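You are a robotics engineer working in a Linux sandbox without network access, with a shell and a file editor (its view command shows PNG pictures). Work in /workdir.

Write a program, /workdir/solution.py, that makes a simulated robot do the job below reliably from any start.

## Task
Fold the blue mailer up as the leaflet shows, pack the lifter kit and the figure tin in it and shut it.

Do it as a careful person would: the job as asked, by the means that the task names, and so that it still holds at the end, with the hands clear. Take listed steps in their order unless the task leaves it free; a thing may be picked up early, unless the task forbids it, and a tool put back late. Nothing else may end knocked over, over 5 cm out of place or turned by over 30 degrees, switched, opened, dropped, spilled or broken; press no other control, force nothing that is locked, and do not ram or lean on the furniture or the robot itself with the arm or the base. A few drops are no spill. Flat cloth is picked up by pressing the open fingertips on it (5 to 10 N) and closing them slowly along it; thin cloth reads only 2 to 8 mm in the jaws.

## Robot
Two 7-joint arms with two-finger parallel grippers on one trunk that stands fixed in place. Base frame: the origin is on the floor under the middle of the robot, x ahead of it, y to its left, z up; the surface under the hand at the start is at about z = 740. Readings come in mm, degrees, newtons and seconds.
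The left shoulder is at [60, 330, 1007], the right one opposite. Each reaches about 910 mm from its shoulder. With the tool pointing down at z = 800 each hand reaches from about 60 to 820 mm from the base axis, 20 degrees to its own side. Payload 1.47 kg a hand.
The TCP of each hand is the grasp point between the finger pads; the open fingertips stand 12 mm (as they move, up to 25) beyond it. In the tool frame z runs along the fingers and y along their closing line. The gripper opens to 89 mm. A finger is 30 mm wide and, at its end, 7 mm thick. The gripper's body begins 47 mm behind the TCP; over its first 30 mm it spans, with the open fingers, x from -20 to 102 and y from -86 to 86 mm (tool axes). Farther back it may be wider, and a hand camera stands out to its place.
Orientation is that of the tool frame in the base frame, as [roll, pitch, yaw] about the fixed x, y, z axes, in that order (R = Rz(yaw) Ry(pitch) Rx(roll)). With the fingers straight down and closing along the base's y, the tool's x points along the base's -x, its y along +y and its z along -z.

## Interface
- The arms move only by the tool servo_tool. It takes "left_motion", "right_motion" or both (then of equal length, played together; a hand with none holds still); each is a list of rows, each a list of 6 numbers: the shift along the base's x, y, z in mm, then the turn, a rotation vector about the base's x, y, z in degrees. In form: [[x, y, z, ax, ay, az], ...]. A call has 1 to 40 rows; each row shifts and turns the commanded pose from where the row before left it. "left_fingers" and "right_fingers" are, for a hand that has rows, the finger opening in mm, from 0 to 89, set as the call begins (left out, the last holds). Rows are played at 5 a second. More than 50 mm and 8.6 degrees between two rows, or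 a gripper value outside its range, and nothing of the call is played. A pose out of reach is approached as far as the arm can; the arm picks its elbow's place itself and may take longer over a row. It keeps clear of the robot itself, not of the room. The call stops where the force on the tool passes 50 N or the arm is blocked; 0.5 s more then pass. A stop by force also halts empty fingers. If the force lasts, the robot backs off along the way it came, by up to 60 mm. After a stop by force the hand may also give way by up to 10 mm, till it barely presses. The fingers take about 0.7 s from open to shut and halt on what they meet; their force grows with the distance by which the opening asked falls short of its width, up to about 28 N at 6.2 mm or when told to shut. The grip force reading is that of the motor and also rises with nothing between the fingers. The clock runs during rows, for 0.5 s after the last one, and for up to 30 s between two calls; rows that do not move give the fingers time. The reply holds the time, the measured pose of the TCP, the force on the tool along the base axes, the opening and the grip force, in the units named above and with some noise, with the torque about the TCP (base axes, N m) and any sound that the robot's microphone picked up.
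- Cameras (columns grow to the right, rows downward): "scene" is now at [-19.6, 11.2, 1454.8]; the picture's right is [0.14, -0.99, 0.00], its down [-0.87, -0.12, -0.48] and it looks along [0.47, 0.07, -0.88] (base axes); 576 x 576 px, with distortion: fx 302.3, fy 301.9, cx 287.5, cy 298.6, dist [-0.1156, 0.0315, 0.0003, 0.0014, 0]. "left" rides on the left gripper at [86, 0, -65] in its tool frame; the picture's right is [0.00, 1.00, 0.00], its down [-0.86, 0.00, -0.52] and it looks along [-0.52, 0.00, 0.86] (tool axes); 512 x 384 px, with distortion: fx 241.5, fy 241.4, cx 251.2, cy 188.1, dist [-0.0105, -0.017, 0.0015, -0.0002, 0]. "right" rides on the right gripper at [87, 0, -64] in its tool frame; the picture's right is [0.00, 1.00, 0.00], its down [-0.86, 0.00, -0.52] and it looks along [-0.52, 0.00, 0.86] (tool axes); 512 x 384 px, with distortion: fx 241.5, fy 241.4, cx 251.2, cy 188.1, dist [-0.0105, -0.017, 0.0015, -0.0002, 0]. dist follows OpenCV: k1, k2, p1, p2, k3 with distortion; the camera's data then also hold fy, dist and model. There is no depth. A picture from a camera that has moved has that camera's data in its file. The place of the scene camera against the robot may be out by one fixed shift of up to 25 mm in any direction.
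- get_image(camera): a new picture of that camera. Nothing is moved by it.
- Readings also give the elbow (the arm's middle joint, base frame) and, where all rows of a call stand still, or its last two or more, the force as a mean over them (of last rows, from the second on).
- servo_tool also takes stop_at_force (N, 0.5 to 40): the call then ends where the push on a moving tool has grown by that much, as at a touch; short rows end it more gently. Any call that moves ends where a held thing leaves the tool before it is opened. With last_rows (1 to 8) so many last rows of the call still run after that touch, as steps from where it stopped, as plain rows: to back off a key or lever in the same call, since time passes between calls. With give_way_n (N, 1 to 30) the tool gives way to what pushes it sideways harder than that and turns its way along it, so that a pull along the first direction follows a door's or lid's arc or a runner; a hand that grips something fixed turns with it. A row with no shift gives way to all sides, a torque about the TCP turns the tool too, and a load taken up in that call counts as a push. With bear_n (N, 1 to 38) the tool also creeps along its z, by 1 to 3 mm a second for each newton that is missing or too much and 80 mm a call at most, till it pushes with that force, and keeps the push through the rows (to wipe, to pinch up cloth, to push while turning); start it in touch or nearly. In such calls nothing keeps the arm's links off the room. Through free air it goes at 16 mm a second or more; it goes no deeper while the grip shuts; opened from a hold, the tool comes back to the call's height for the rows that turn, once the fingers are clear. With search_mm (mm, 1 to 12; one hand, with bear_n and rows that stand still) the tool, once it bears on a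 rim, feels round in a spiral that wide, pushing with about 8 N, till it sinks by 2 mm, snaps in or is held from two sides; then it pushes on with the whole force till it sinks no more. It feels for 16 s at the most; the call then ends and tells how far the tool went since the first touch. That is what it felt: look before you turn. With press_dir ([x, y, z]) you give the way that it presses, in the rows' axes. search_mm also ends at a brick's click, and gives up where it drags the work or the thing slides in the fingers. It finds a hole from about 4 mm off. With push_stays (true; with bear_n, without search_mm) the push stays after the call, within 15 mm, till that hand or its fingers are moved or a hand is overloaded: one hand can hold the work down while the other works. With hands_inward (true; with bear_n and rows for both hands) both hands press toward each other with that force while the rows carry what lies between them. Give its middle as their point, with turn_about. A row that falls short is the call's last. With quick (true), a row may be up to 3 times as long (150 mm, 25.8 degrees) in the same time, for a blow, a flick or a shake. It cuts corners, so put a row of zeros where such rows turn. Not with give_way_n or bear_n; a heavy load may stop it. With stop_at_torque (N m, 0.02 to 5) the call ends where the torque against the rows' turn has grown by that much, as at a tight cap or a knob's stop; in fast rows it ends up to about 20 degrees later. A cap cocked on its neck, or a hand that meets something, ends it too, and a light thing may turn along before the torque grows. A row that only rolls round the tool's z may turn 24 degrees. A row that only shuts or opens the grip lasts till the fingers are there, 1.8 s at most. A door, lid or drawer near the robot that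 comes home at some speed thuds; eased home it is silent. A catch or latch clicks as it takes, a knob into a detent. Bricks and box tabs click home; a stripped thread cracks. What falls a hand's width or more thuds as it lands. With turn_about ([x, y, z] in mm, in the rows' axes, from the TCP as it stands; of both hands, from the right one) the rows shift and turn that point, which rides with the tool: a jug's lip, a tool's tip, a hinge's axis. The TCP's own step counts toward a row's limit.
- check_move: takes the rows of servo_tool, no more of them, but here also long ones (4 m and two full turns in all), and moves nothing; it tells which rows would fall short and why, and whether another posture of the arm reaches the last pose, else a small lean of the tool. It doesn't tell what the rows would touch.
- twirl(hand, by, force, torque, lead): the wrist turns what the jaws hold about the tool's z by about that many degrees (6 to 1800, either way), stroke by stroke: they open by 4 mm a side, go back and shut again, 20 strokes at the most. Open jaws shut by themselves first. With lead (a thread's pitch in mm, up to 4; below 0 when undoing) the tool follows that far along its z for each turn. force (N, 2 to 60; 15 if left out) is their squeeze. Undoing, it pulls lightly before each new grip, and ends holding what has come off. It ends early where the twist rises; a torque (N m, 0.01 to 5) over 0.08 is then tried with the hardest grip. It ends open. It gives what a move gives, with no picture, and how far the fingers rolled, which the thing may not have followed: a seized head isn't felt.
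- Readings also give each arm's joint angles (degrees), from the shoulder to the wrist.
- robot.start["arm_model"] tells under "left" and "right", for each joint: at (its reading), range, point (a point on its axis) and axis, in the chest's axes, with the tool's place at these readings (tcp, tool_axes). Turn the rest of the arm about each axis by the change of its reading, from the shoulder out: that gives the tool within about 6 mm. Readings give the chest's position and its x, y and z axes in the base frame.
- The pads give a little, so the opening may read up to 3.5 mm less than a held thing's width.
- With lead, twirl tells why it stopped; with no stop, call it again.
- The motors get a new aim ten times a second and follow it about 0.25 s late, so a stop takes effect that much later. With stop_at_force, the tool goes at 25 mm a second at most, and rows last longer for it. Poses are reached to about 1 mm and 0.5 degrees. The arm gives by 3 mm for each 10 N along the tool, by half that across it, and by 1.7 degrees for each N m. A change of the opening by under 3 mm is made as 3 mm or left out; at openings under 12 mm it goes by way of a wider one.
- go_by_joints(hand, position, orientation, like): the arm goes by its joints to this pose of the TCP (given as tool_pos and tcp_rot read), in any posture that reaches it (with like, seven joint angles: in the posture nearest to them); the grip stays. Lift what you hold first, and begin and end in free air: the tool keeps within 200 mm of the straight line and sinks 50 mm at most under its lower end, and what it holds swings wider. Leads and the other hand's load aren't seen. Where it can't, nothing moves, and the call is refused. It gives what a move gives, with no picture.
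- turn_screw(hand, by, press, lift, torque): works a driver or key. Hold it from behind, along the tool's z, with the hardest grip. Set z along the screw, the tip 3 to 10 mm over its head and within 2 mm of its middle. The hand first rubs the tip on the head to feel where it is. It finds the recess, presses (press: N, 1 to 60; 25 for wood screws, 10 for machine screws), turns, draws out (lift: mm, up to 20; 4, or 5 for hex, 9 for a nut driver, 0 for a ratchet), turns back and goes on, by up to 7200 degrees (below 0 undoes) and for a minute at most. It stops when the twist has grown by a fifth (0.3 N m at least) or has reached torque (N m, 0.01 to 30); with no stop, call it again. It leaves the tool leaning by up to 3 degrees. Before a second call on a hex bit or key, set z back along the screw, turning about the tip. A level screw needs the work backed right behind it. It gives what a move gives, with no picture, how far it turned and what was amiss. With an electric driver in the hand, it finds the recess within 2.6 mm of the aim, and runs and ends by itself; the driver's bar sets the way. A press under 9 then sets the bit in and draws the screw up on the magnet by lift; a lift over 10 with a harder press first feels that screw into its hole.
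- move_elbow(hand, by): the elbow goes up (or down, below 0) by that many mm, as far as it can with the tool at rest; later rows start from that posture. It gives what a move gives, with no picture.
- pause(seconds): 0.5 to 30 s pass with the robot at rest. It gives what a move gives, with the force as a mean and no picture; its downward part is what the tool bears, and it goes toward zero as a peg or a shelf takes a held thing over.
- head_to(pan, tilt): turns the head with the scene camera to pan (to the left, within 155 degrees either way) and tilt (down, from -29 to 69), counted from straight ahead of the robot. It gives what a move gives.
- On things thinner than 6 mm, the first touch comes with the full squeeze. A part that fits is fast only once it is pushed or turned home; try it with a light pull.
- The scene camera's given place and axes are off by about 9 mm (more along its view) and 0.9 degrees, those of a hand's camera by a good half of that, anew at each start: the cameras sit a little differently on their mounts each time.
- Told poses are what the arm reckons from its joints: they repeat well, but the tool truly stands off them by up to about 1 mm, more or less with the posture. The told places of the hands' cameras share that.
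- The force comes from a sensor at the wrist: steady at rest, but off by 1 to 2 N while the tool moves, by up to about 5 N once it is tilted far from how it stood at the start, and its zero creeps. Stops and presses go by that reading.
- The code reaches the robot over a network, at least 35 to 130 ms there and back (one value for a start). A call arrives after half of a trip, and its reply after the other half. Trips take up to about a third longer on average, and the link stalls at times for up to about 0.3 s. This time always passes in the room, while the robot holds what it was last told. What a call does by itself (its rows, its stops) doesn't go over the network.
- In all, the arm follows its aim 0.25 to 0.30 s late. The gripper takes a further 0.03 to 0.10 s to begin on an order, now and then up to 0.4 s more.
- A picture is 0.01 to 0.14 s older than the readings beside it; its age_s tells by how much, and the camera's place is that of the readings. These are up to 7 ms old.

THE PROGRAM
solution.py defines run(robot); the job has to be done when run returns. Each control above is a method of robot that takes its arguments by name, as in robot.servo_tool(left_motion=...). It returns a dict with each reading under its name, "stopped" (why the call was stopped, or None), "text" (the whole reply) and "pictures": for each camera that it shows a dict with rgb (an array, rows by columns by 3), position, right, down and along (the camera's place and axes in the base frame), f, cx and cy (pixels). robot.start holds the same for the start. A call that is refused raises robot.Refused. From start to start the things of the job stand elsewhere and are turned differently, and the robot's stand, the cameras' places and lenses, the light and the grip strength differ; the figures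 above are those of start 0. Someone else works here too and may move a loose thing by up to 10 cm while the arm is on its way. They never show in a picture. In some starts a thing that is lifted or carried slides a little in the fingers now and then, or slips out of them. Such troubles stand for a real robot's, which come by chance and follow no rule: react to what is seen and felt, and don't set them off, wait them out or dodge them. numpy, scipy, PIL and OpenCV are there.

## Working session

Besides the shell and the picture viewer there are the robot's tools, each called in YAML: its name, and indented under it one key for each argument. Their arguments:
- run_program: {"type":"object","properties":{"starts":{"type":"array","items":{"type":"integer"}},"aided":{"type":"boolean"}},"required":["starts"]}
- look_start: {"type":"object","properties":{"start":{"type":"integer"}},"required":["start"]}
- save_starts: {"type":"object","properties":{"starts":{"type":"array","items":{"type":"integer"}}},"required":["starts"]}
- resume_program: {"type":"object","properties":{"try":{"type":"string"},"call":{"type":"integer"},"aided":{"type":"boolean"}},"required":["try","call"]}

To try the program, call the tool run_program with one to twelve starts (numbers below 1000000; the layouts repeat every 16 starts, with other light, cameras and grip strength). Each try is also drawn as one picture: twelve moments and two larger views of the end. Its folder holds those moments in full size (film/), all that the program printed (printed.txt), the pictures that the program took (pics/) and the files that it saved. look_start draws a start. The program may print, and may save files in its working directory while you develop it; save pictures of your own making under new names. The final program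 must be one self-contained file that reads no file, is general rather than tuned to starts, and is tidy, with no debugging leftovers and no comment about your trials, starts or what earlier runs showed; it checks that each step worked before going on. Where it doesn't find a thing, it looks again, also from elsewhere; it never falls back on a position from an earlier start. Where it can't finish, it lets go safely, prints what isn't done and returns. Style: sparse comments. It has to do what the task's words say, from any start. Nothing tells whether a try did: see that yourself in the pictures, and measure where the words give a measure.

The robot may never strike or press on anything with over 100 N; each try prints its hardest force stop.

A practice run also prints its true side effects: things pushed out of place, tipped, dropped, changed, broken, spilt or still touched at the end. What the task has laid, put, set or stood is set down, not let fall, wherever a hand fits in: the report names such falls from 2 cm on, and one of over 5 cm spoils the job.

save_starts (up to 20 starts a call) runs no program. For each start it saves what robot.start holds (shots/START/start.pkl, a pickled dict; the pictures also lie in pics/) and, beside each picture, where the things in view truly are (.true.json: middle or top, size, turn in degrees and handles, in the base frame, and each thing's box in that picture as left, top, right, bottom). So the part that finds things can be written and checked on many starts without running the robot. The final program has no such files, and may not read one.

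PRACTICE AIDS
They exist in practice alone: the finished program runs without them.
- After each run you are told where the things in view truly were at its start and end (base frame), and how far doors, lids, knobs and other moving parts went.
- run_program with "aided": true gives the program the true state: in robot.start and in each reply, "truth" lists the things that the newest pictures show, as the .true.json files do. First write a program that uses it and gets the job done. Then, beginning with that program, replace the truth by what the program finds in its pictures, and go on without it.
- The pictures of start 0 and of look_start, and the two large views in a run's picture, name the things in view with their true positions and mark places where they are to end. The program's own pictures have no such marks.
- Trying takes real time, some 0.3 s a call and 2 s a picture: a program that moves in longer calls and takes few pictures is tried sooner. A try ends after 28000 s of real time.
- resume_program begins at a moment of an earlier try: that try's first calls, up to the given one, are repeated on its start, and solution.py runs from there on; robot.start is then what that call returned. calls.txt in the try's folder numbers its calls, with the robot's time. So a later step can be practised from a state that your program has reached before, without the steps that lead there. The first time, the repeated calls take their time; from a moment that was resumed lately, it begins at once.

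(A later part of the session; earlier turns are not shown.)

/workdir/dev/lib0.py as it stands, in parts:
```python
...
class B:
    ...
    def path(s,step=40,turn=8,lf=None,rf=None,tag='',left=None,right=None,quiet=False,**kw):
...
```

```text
start 445: the program ran to its end; ended at 702 s after 407 calls; force stops 0; side effects: none; picture: runs/075_start445/film.png
truly, at the start (base frame, mm): blue mailer middle [523.0, 218.0, 741.0], turned -74.0 degrees; lifter kit middle [513.0, -136.0, 759.0], turned 17.0 degrees; blue mailer inside top [526.0, 219.0, 743.0], turned -74.0 degrees; figure tin middle [537.0, -234.0, 758.0], turned 10.0 degrees; blue mailer front wall middle [443.0, 195.0, 741.0], turned to 0.0 degrees (shut 90.0, open 0.0); blue mailer left front ear middle [415.0, 299.0, 741.0], turned to -0.0 degrees (shut 90.0, open 0.0); blue mailer left outer wall middle [490.0, 333.0, 741.0], turned to -0.0 degrees (shut 90.0, open 0.0); blue mailer left wall top middle [480.0, 367.0, 741.0], turned to -0.0 degrees (shut 90.0, open 0.0); blue mailer back wall middle [603.0, 241.0, 741.0], turned to -0.0 degrees (shut 90.0, open 0.0); blue mailer left back ear middle [571.0, 344.0, 741.0], turned to 0.0 degrees (shut 90.0, open 0.0); blue mailer left inner wall middle [471.0, 399.0, 741.0], turned to -0.0 degrees (shut 90.0, open 0.0); blue mailer right front ear middle [474.0, 92.0, 741.0], turned to -0.0 degrees (shut 90.0, open 0.0); blue mailer right outer wall middle [556.0, 102.0, 741.0], turned to -0.0 degrees (shut 90.0, open 0.0); blue mailer right back ear middle [631.0, 137.0, 741.0], turned to 0.0 degrees (shut 90.0, open 0.0); swap goods board middle [525.0, -185.0, 745.0], turned 14.0 degrees; blue mailer right wall top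 middle [565.0, 69.0, 741.0], turned to -0.0 degrees (shut 90.0, open 0.0)
truly, at the end (base frame, mm): blue mailer right wall top middle [422.0, 77.0, 805.0], turned to 89.5 degrees (shut 90.0, open 0.0); blue mailer left wall top middle [423.0, 248.0, 804.0], turned to 92.4 degrees (shut 90.0, open 0.0); blue mailer right outer wall middle [422.0, 74.0, 773.0], turned to 89.6 degrees (shut 90.0, open 0.0); blue mailer right lid wing middle [424.0, 86.0, 779.0], turned to 90.8 degrees (shut 90.0, open 0.0); blue mailer left outer wall middle [423.0, 251.0, 773.0], turned to 89.6 degrees (shut 90.0, open 0.0); blue mailer left lid wing middle [424.0, 239.0, 779.0], turned to 90.7 degrees (shut 90.0, open 0.0); blue mailer right inner wall middle [422.0, 81.0, 774.0], turned to 89.8 degrees (shut 90.0, open 0.0); blue mailer left inner wall middle [423.0, 244.0, 774.0], turned to 86.9 degrees (shut 90.0, open 0.0); blue mailer lid middle [423.0, 163.0, 802.0], turned to 91.2 degrees (shut 90.0, open 0.0); blue mailer tuck flap middle [374.0, 163.0, 772.0], turned to 88.4 degrees (shut 90.0, open 0.0); blue mailer front wall middle [371.0, 163.0, 773.0], turned to 89.2 degrees (shut 90.0, open 0.0); blue mailer back wall middle [473.0, 162.0, 773.0], turned to 91.1 degrees (shut 90.0, open 0.0); swap goods board middle [525.0, -185.0, 745.0], turned 14.0 degrees
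truly, parts that move: blue mailer front wall turns from 90 (shut) to 0 (open) degrees: 0 at the start, -19.1 to 146.1 on the way, 89.2 at the end; blue mailer left front ear turns from 90 (shut) to 0 (open) degrees: -0 at the start, -21.8 to 151.1 on the way, 90 at the end; blue mailer left outer wall turns from 90 (shut) to 0 (open) degrees: -0 at the start, -0 to 90.4 on the way, 89.6 at the end; blue mailer left wall top turns from 90 (shut) to 0 (open) degrees: -0 at the start, -0 to 96.1 on the way, 92.4 at the end; blue mailer back wall turns from 90 (shut) to 0 (open) degrees: -0 at the start, -0 to 143.5 on the way, 91.1 at the end; blue mailer left back ear turns from 90 (shut) to 0 (open) degrees: 0 at the start, -15.8 to 155.2 on the way, 89.4 at the end; blue mailer left inner wall turns from 90 (shut) to 0 (open) degrees: -0 at the start, -0 to 107.1 on the way, 86.9 at the end; blue mailer right front ear turns from 90 (shut) to 0 (open) degrees: -0 at the start, -21.8 to 151 on the way, 89.4 at the end

start 446: the program ran to its end; ended at 684 s after 406 calls; force stops 0; side effects: none; picture: runs/075_start446/film.png
truly, at the start (base frame, mm): blue mailer middle [342.0, 149.0, 741.0], turned -87.0 degrees; lifter kit middle [373.0, -216.0, 759.0], turned 80.0 degrees; blue mailer inside top [346.0, 150.0, 743.0], turned -87.0 degrees; figure tin middle [471.0, -239.0, 758.0], turned 73.0 degrees; blue mailer left lid wing middle [502.0, 257.0, 741.0], turned to 0.0 degrees (shut 90.0, open 0.0); blue mailer lid middle [507.0, 157.0, 741.0], turned to -0.0 degrees (shut 90.0, open 0.0); blue mailer left back ear middle [419.0, 261.0, 741.0], turned to 0.0 degrees (shut 90.0, open 0.0); blue mailer back wall middle [425.0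, 153.0, 741.0], turned to -0.0 degrees (shut 90.0, open 0.0); blue mailer tuck flap middle [584.0, 161.0, 741.0], turned to -0.0 degrees (shut 90.0, open 0.0); blue mailer left outer wall middle [337.0, 269.0, 741.0], turned to -0.0 degrees (shut 90.0, open 0.0); blue mailer right lid wing middle [511.0, 57.0, 741.0], turned to 0.0 degrees (shut 90.0, open 0.0); blue mailer left wall top middle [335.0, 304.0, 741.0], turned to -0.0 degrees (shut 90.0, open 0.0); blue mailer right back ear middle [429.0, 46.0, 741.0], turned to 0.0 degrees (shut 90.0, open 0.0); blue mailer left inner wall middle [333.0, 338.0, 741.0], turned to -0.0 degrees (shut 90.0, open 0.0); swap goods board middle [422.0, -227.0, 745.0], turned 77.0 degrees; mailer leaflet middle [786.0, -25.0, 873.0], turned -109.0 degrees
truly, at the end (base frame, mm): blue mailer left wall top middle [416.0, 235.0, 804.0], turned to 90.8 degrees (shut 90.0, open 0.0); blue mailer right wall top middle [431.0, 66.0, 805.0], turned to 88.6 degrees (shut 90.0, open 0.0); blue mailer left lid wing middle [418.0, 228.0, 779.0], turned to 89.0 degrees (shut 90.0, open 0.0); blue mailer left outer wall middle [415.0, 239.0, 773.0], turned to 89.6 degrees (shut 90.0, open 0.0); blue mailer right outer wall middle [431.0, 62.0, 773.0], turned to 89.6 degrees (shut 90.0, open 0.0); blue mailer right lid wing middle [431.0, 74.0, 779.0], turned to 91.5 degrees (shut 90.0, open 0.0); blue mailer left inner wall middle [416.0, 231.0, 774.0], turned to 88.6 degrees (shut 90.0, open 0.0); blue mailer right inner wall middle [430.0, 69.0, 774.0], turned to 90.7 degrees (shut 90.0, open 0.0); blue mailer lid middle [423.0, 150.0, 802.0], turned to 91.3 degrees (shut 90.0, open 0.0); blue mailer front wall middle [371.0, 146.0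, 773.0], turned to 89.2 degrees (shut 90.0, open 0.0); blue mailer tuck flap middle [374.0, 146.0, 772.0], turned to 88.3 degrees (shut 90.0, open 0.0); blue mailer back wall middle [474.0, 155.0, 773.0], turned to 91.2 degrees (shut 90.0, open 0.0); swap goods board middle [422.0, -227.0, 745.0], turned 77.0 degrees; mailer leaflet middle [786.0, -25.0, 873.0], turned -109.0 degrees
truly, parts that move: blue mailer left lid wing turns from 90 (shut) to 0 (open) degrees: 0 at the start, 0 to 153.8 on the way, 89 at the end; blue mailer lid turns from 90 (shut) to 0 (open) degrees: -0 at the start, -101.4 to 91.5 on the way, 91.3 at the end; blue mailer left back ear turns from 90 (shut) to 0 (open) degrees: 0 at the start, -15.9 to 153.5 on the way, 89.4 at the end; blue mailer back wall turns from 90 (shut) to 0 (open) degrees: -0 at the start, -0 to 143.6 on the way, 91.2 at the end; blue mailer tuck flap turns from 90 (shut) to 0 (open) degrees: -0 at the start, -2.1 to 134.5 on the way, 88.3 at the end; blue mailer left outer wall turns from 90 (shut) to 0 (open) degrees: -0 at the start, -0 to 90.4 on the way, 89.6 at the end; blue mailer right lid wing turns from 90 (shut) to 0 (open) degrees: 0 at the start, 0 to 158.8 on the way, 91.5 at the end; blue mailer left wall top turns from 90 (shut) to 0 (open) degrees: -0 at the start, -0 to 97.3 on the way, 90.8 at the end

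start 447: the program ran to its end; ended at 712 s after 406 calls; force stops 0; side effects: none; picture: runs/075_start447/film.png
truly, at the start (base frame, mm): blue mailer middle [332.0, 109.0, 741.0], turned -112.0 degrees; lifter kit middle [394.0, -345.0, 759.0], turned -117.0 degrees; blue mailer inside top [336.0, 108.0, 743.0], turned -112.0 degrees; figure tin middle [308.0, -295.0, 758.0], turned -124.0 degrees; swap goods board middle [351.0, -320.0, 745.0], turned -120.0 degrees; blue mailer back wall middle [409.0, 78.0, 741.0], turned to -0.0 degrees (shut 90.0, open 0.0); blue mailer left back ear middle [448.0, 178.0, 741.0], turned to 0.0 degrees (shut 90.0, open 0.0); blue mailer lid middle [484.0, 48.0, 741.0], turned to -0.0 degrees (shut 90.0, open 0.0); blue mailer right back ear middle [367.0, -21.0, 741.0], turned to 0.0 degrees (shut 90.0, open 0.0); blue mailer left outer wall middle [377.0, 221.0, 741.0], turned to -0.0 degrees (shut 90.0, open 0.0); blue mailer right outer wall middle [287.0, -2.0, 741.0], turned to -0.0 degrees (shut 90.0, open 0.0); blue mailer front wall middle [255.0, 140.0, 741.0], turned to 0.0 degrees (shut 90.0, open 0.0); needle oil bottle middle [575.0, -594.0, 771.0], turned -90.0 degrees; blue mailer left lid wing middle [522.0, 141.0, 741.0], turned to 0.0 degrees (shut 90.0, open 0.0); blue mailer right lid wing middle [447.0, -45.0, 741.0], turned to 0.0 degrees (shut 90.0, open 0.0); blue mailer left wall top middle [390.0, 253.0, 741.0], turned to -0.0 degrees (shut 90.0, open 0.0)
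truly, at the end (base frame, mm): blue mailer left wall top middle [403.0, 225.0, 804.0], turned to 92.2 degrees (shut 90.0, open 0.0); blue mailer right wall top middle [414.0, 55.0, 805.0], turned to 88.6 degrees (shut 90.0, open 0.0); blue mailer left outer wall middle [402.0, 228.0, 773.0], turned to 89.6 degrees (shut 90.0, open 0.0); blue mailer left lid wing middle [405.0, 217.0, 779.0], turned to 90.2 degrees (shut 90.0, open 0.0); blue mailer right lid wing middle [415.0, 63.0, 779.0], turned to 89.1 degrees (shut 90.0, open 0.0); blue mailer right outer wall middle [414.0, 52.0, 773.0], turned to 89.6 degrees (shut 90.0, open 0.0); blue mailer left inner wall middle [403.0, 221.0, 774.0], turned to 87.1 degrees (shut 90.0, open 0.0); blue mailer right inner wall middle [414.0, 59.0, 774.0], turned to 90.8 degrees (shut 90.0, open 0.0); blue mailer lid middle [409.0, 140.0, 802.0], turned to 91.4 degrees (shut 90.0, open 0.0); blue mailer front wall middle [356.0, 136.0, 773.0], turned to 89.3 degrees (shut 90.0, open 0.0); blue mailer back wall middle [459.0, 143.0, 773.0], turned to 91.1 degrees (shut 90.0, open 0.0); swap goods board middle [351.0, -320.0, 745.0], turned -120.0 degrees; mailer leaflet middle [747.0, 169.0, 873.0], turned -86.0 degrees
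truly, parts that move: blue mailer back wall turns from 90 (shut) to 0 (open) degrees: -0 at the start, -0 to 143.8 on the way, 91.1 at the end; blue mailer left back ear turns from 90 (shut) to 0 (open) degrees: 0 at the start, -16.4 to 153 on the way, 89.4 at the end; blue mailer lid turns from 90 (shut) to 0 (open) degrees: -0 at the start, -101.7 to 91.5 on the way, 91.4 at the end; blue mailer right back ear turns from 90 (shut) to 0 (open) degrees: 0 at the start, -16.4 to 155.4 on the way, 89.4 at the end; blue mailer left outer wall turns from 90 (shut) to 0 (open) degrees: -0 at the start, -0 to 90.4 on the way, 89.6 at the end; blue mailer right outer wall turns from 90 (shut) to 0 (open) degrees: -0 at the start, -0 to 90.4 on the way, 89.6 at the end; blue mailer front wall turns from 90 (shut) to 0 (open) degrees: 0 at the start, -20.7 to 146.8 on the way, 89.3 at the end; blue mailer left lid wing turns from 90 (shut) to 0 (open) degrees: 0 at the start, 0 to 157.9 on the way, 90.2 at the end

start 448: the program ran to its end; ended at 664 s after 406 calls; force stops 0; side effects: none; picture: runs/075_start448/film.png
truly, at the start (base frame, mm): blue mailer middle [329.0, 153.0, 741.0], turned -63.0 degrees; lifter kit middle [471.0, -110.0, 759.0], turned -58.0 degrees; blue mailer inside top [333.0, 155.0, 743.0], turned -63.0 degrees; figure tin middle [384.0, -159.0, 758.0], turned -65.0 degrees; swap goods board middle [428.0, -134.0, 745.0], turned -61.0 degrees; blue mailer right inner wall middle [414.0, -15.0, 741.0], turned to -0.0 degrees (shut 90.0, open 0.0); blue mailer left back ear middle [354.0, 286.0, 741.0], turned to 0.0 degrees (shut 90.0, open 0.0); blue mailer back wall middle [404.0, 191.0, 741.0], turned to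 -0.0 degrees (shut 90.0, open 0.0); blue mailer left lid wing middle [431.0, 317.0, 741.0], turned to 0.0 degrees (shut 90.0, open 0.0); needle oil bottle middle [575.0, -494.0, 771.0], turned -90.0 degrees; blue mailer lid middle [476.0, 228.0, 741.0], turned to -0.0 degrees (shut 90.0, open 0.0); yellow paint bottle middle [631.0, -494.0, 781.0], turned -90.0 degrees; blue mailer left outer wall middle [275.0, 261.0, 741.0], turned to -0.0 degrees (shut 90.0, open 0.0); blue mailer left wall top middle [260.0, 292.0, 741.0], turned to -0.0 degrees (shut 90.0, open 0.0); blue mailer right wall top middle [399.0, 15.0, 741.0], turned to -0.0 degrees (shut 90.0, open 0.0); blue mailer left inner wall middle [244.0, 322.0, 741.0], turned to -0.0 degrees (shut 90.0, open 0.0)
truly, at the end (base frame, mm): blue mailer left wall top middle [383.0, 285.0, 804.0], turned to 91.9 degrees (shut 90.0, open 0.0); blue mailer right wall top middle [391.0, 115.0, 805.0], turned to 88.3 degrees (shut 90.0, open 0.0); blue mailer left lid wing middle [385.0, 277.0, 779.0], turned to 89.7 degrees (shut 90.0, open 0.0); blue mailer left outer wall middle [383.0, 289.0, 773.0], turned to 89.6 degrees (shut 90.0, open 0.0); blue mailer right lid wing middle [392.0, 123.0, 779.0], turned to 89.1 degrees (shut 90.0, open 0.0); blue mailer right outer wall middle [391.0, 112.0, 773.0], turned to 89.6 degrees (shut 90.0, open 0.0); blue mailer left inner wall middle [383.0, 282.0, 774.0], turned to 87.4 degrees (shut 90.0, open 0.0); blue mailer right inner wall middle [391.0, 119.0, 774.0], turned to 91.1 degrees (shut 90.0, open 0.0); blue mailer lid middle [387.0, 200.0, 802.0], turned to 91.3 degrees (shut 90.0, open 0.0); swap goods board middle [428.0, -134.0, 745.0], turned -61.0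 degrees; blue mailer front wall middle [335.0, 198.0, 773.0], turned to 89.2 degrees (shut 90.0, open 0.0); blue mailer tuck flap middle [338.0, 198.0, 772.0], turned to 88.3 degrees (shut 90.0, open 0.0); blue mailer back wall middle [438.0, 203.0, 773.0], turned to 91.1 degrees (shut 90.0, open 0.0); mailer leaflet middle [749.0, 142.0, 873.0], turned -105.0 degrees
truly, parts that move: blue mailer right inner wall turns from 90 (shut) to 0 (open) degrees: -0 at the start, -0 to 109 on the way, 91.1 at the end; blue mailer left back ear turns from 90 (shut) to 0 (open) degrees: 0 at the start, -17.1 to 154.2 on the way, 89.4 at the end; blue mailer back wall turns from 90 (shut) to 0 (open) degrees: -0 at the start, -0 to 144.1 on the way, 91.1 at the end; blue mailer left lid wing turns from 90 (shut) to 0 (open) degrees: 0 at the start, 0 to 157.2 on the way, 89.7 at the end; blue mailer lid turns from 90 (shut) to 0 (open) degrees: -0 at the start, -101 to 91.5 on the way, 91.3 at the end; blue mailer left outer wall turns from 90 (shut) to 0 (open) degrees: -0 at the start, -0 to 90.4 on the way, 89.6 at the end; blue mailer left wall top turns from 90 (shut) to 0 (open) degrees: -0 at the start, -0 to 97.6 on the way, 91.9 at the end; blue mailer right wall top turns from 90 (shut) to 0 (open) degrees: -0 at the start, -0 to 99.1 on the way, 88.3 at the end
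```

```bash
cd /workdir; md5sum solution.py runs/075_start444/solution.py; for d in runs/075_*; do echo "${d: -3}: $(tr '\n' '|' < $d/printed.txt)"; done; python3 - <<'E'
import glob,os
from PIL import Image,ImageDraw
M=Image.new('RGB',(6*220,4*200))
def put(k,f,tag,crop=(126,20,386,260)):
    im=Image.open(f).convert('RGB').crop(crop).resize((220,200)); ImageDraw.Draw(im).text((3,3),tag+' '+os.path.basename(f),fill=(255,255,0)); M.paste(im,(k%6*220,k//6*200))
for i,d in enumerate(sorted(glob.glob('runs/075_*'))):
    r=sorted(glob.glob(d+'/pics/*_right.png'))
    put(2*i,r[-4],d[-3:]); put(2*i+1,r[-1],d[-3:])
M.save('/tmp/m.png')
r=sorted(glob.glob('runs/075_start444/pics/*_right.png'))[-20:-5]
M=Image.new('RGB',(5*256,3*192))
for k,f in enumerate(r):
    im=Image.open(f).convert('RGB').resize((256,192)); ImageDraw.Draw(im).text((3,3),os.path.basename(f),fill=(255,255,0)); M.paste(im,(k%5*256,k//5*192))
M.save('/tmp/n.png')
E
```

```text
fc2bc10c63cfcbbcc0d2b7a01769c18a  solution.py
fc2bc10c63cfcbbcc0d2b7a01769c18a  runs/075_start444/solution.py
437: 
438: Trouble: the front edge does not come up|
439: 
440: 
441: 
444: Trouble: the figure tin is not in the jaws|
445: 
446: 
447: 
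448: 
```

View /tmp/m.png

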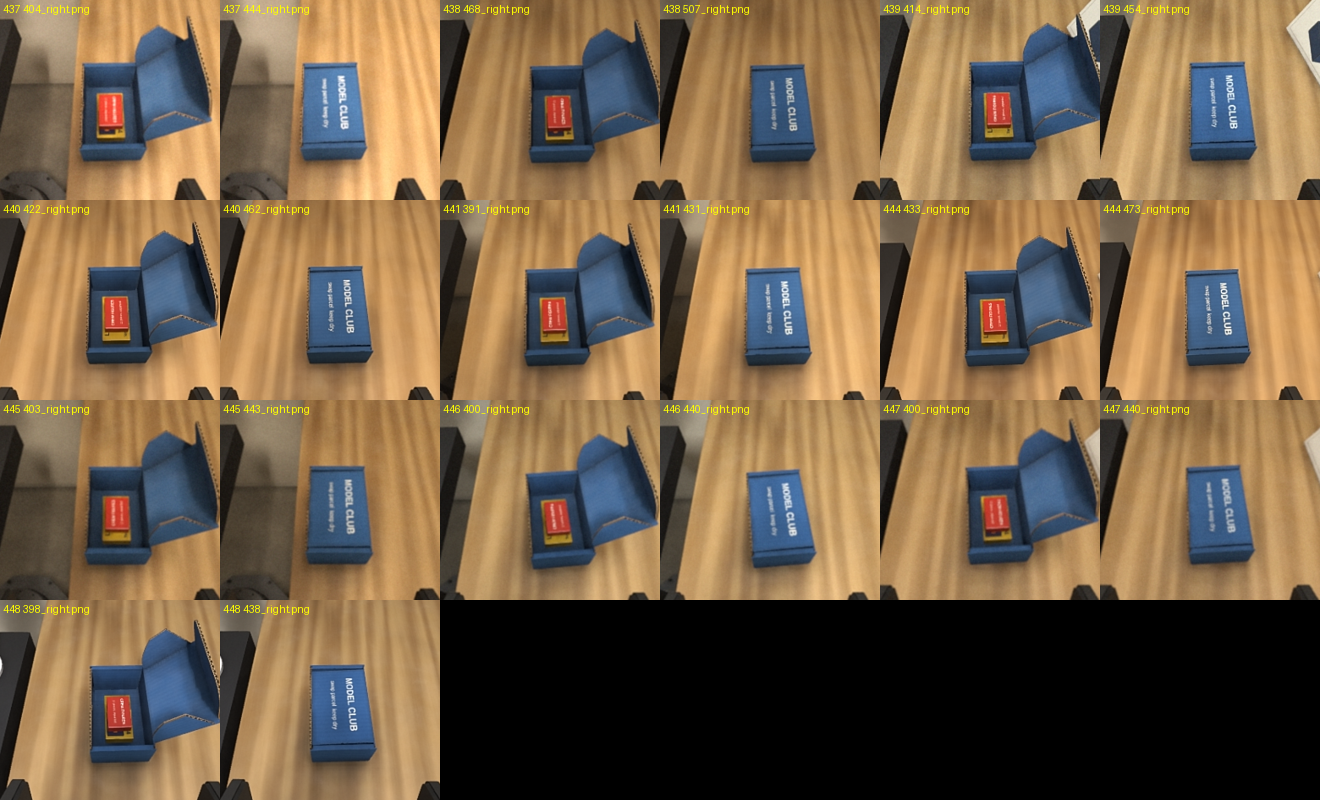

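View /tmp/n.png

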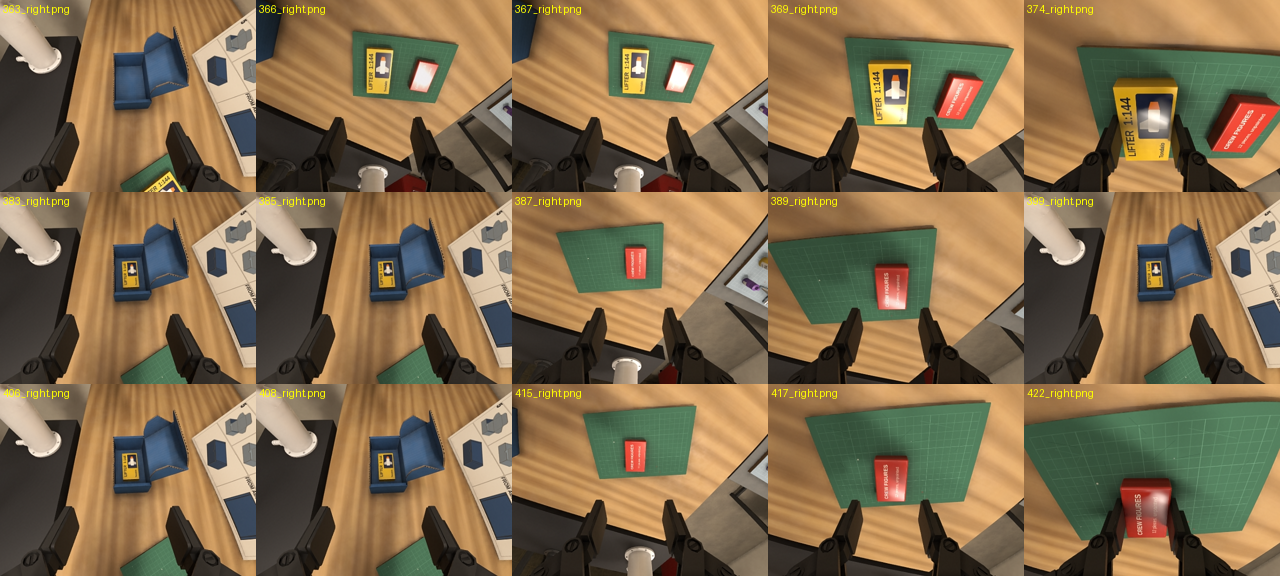

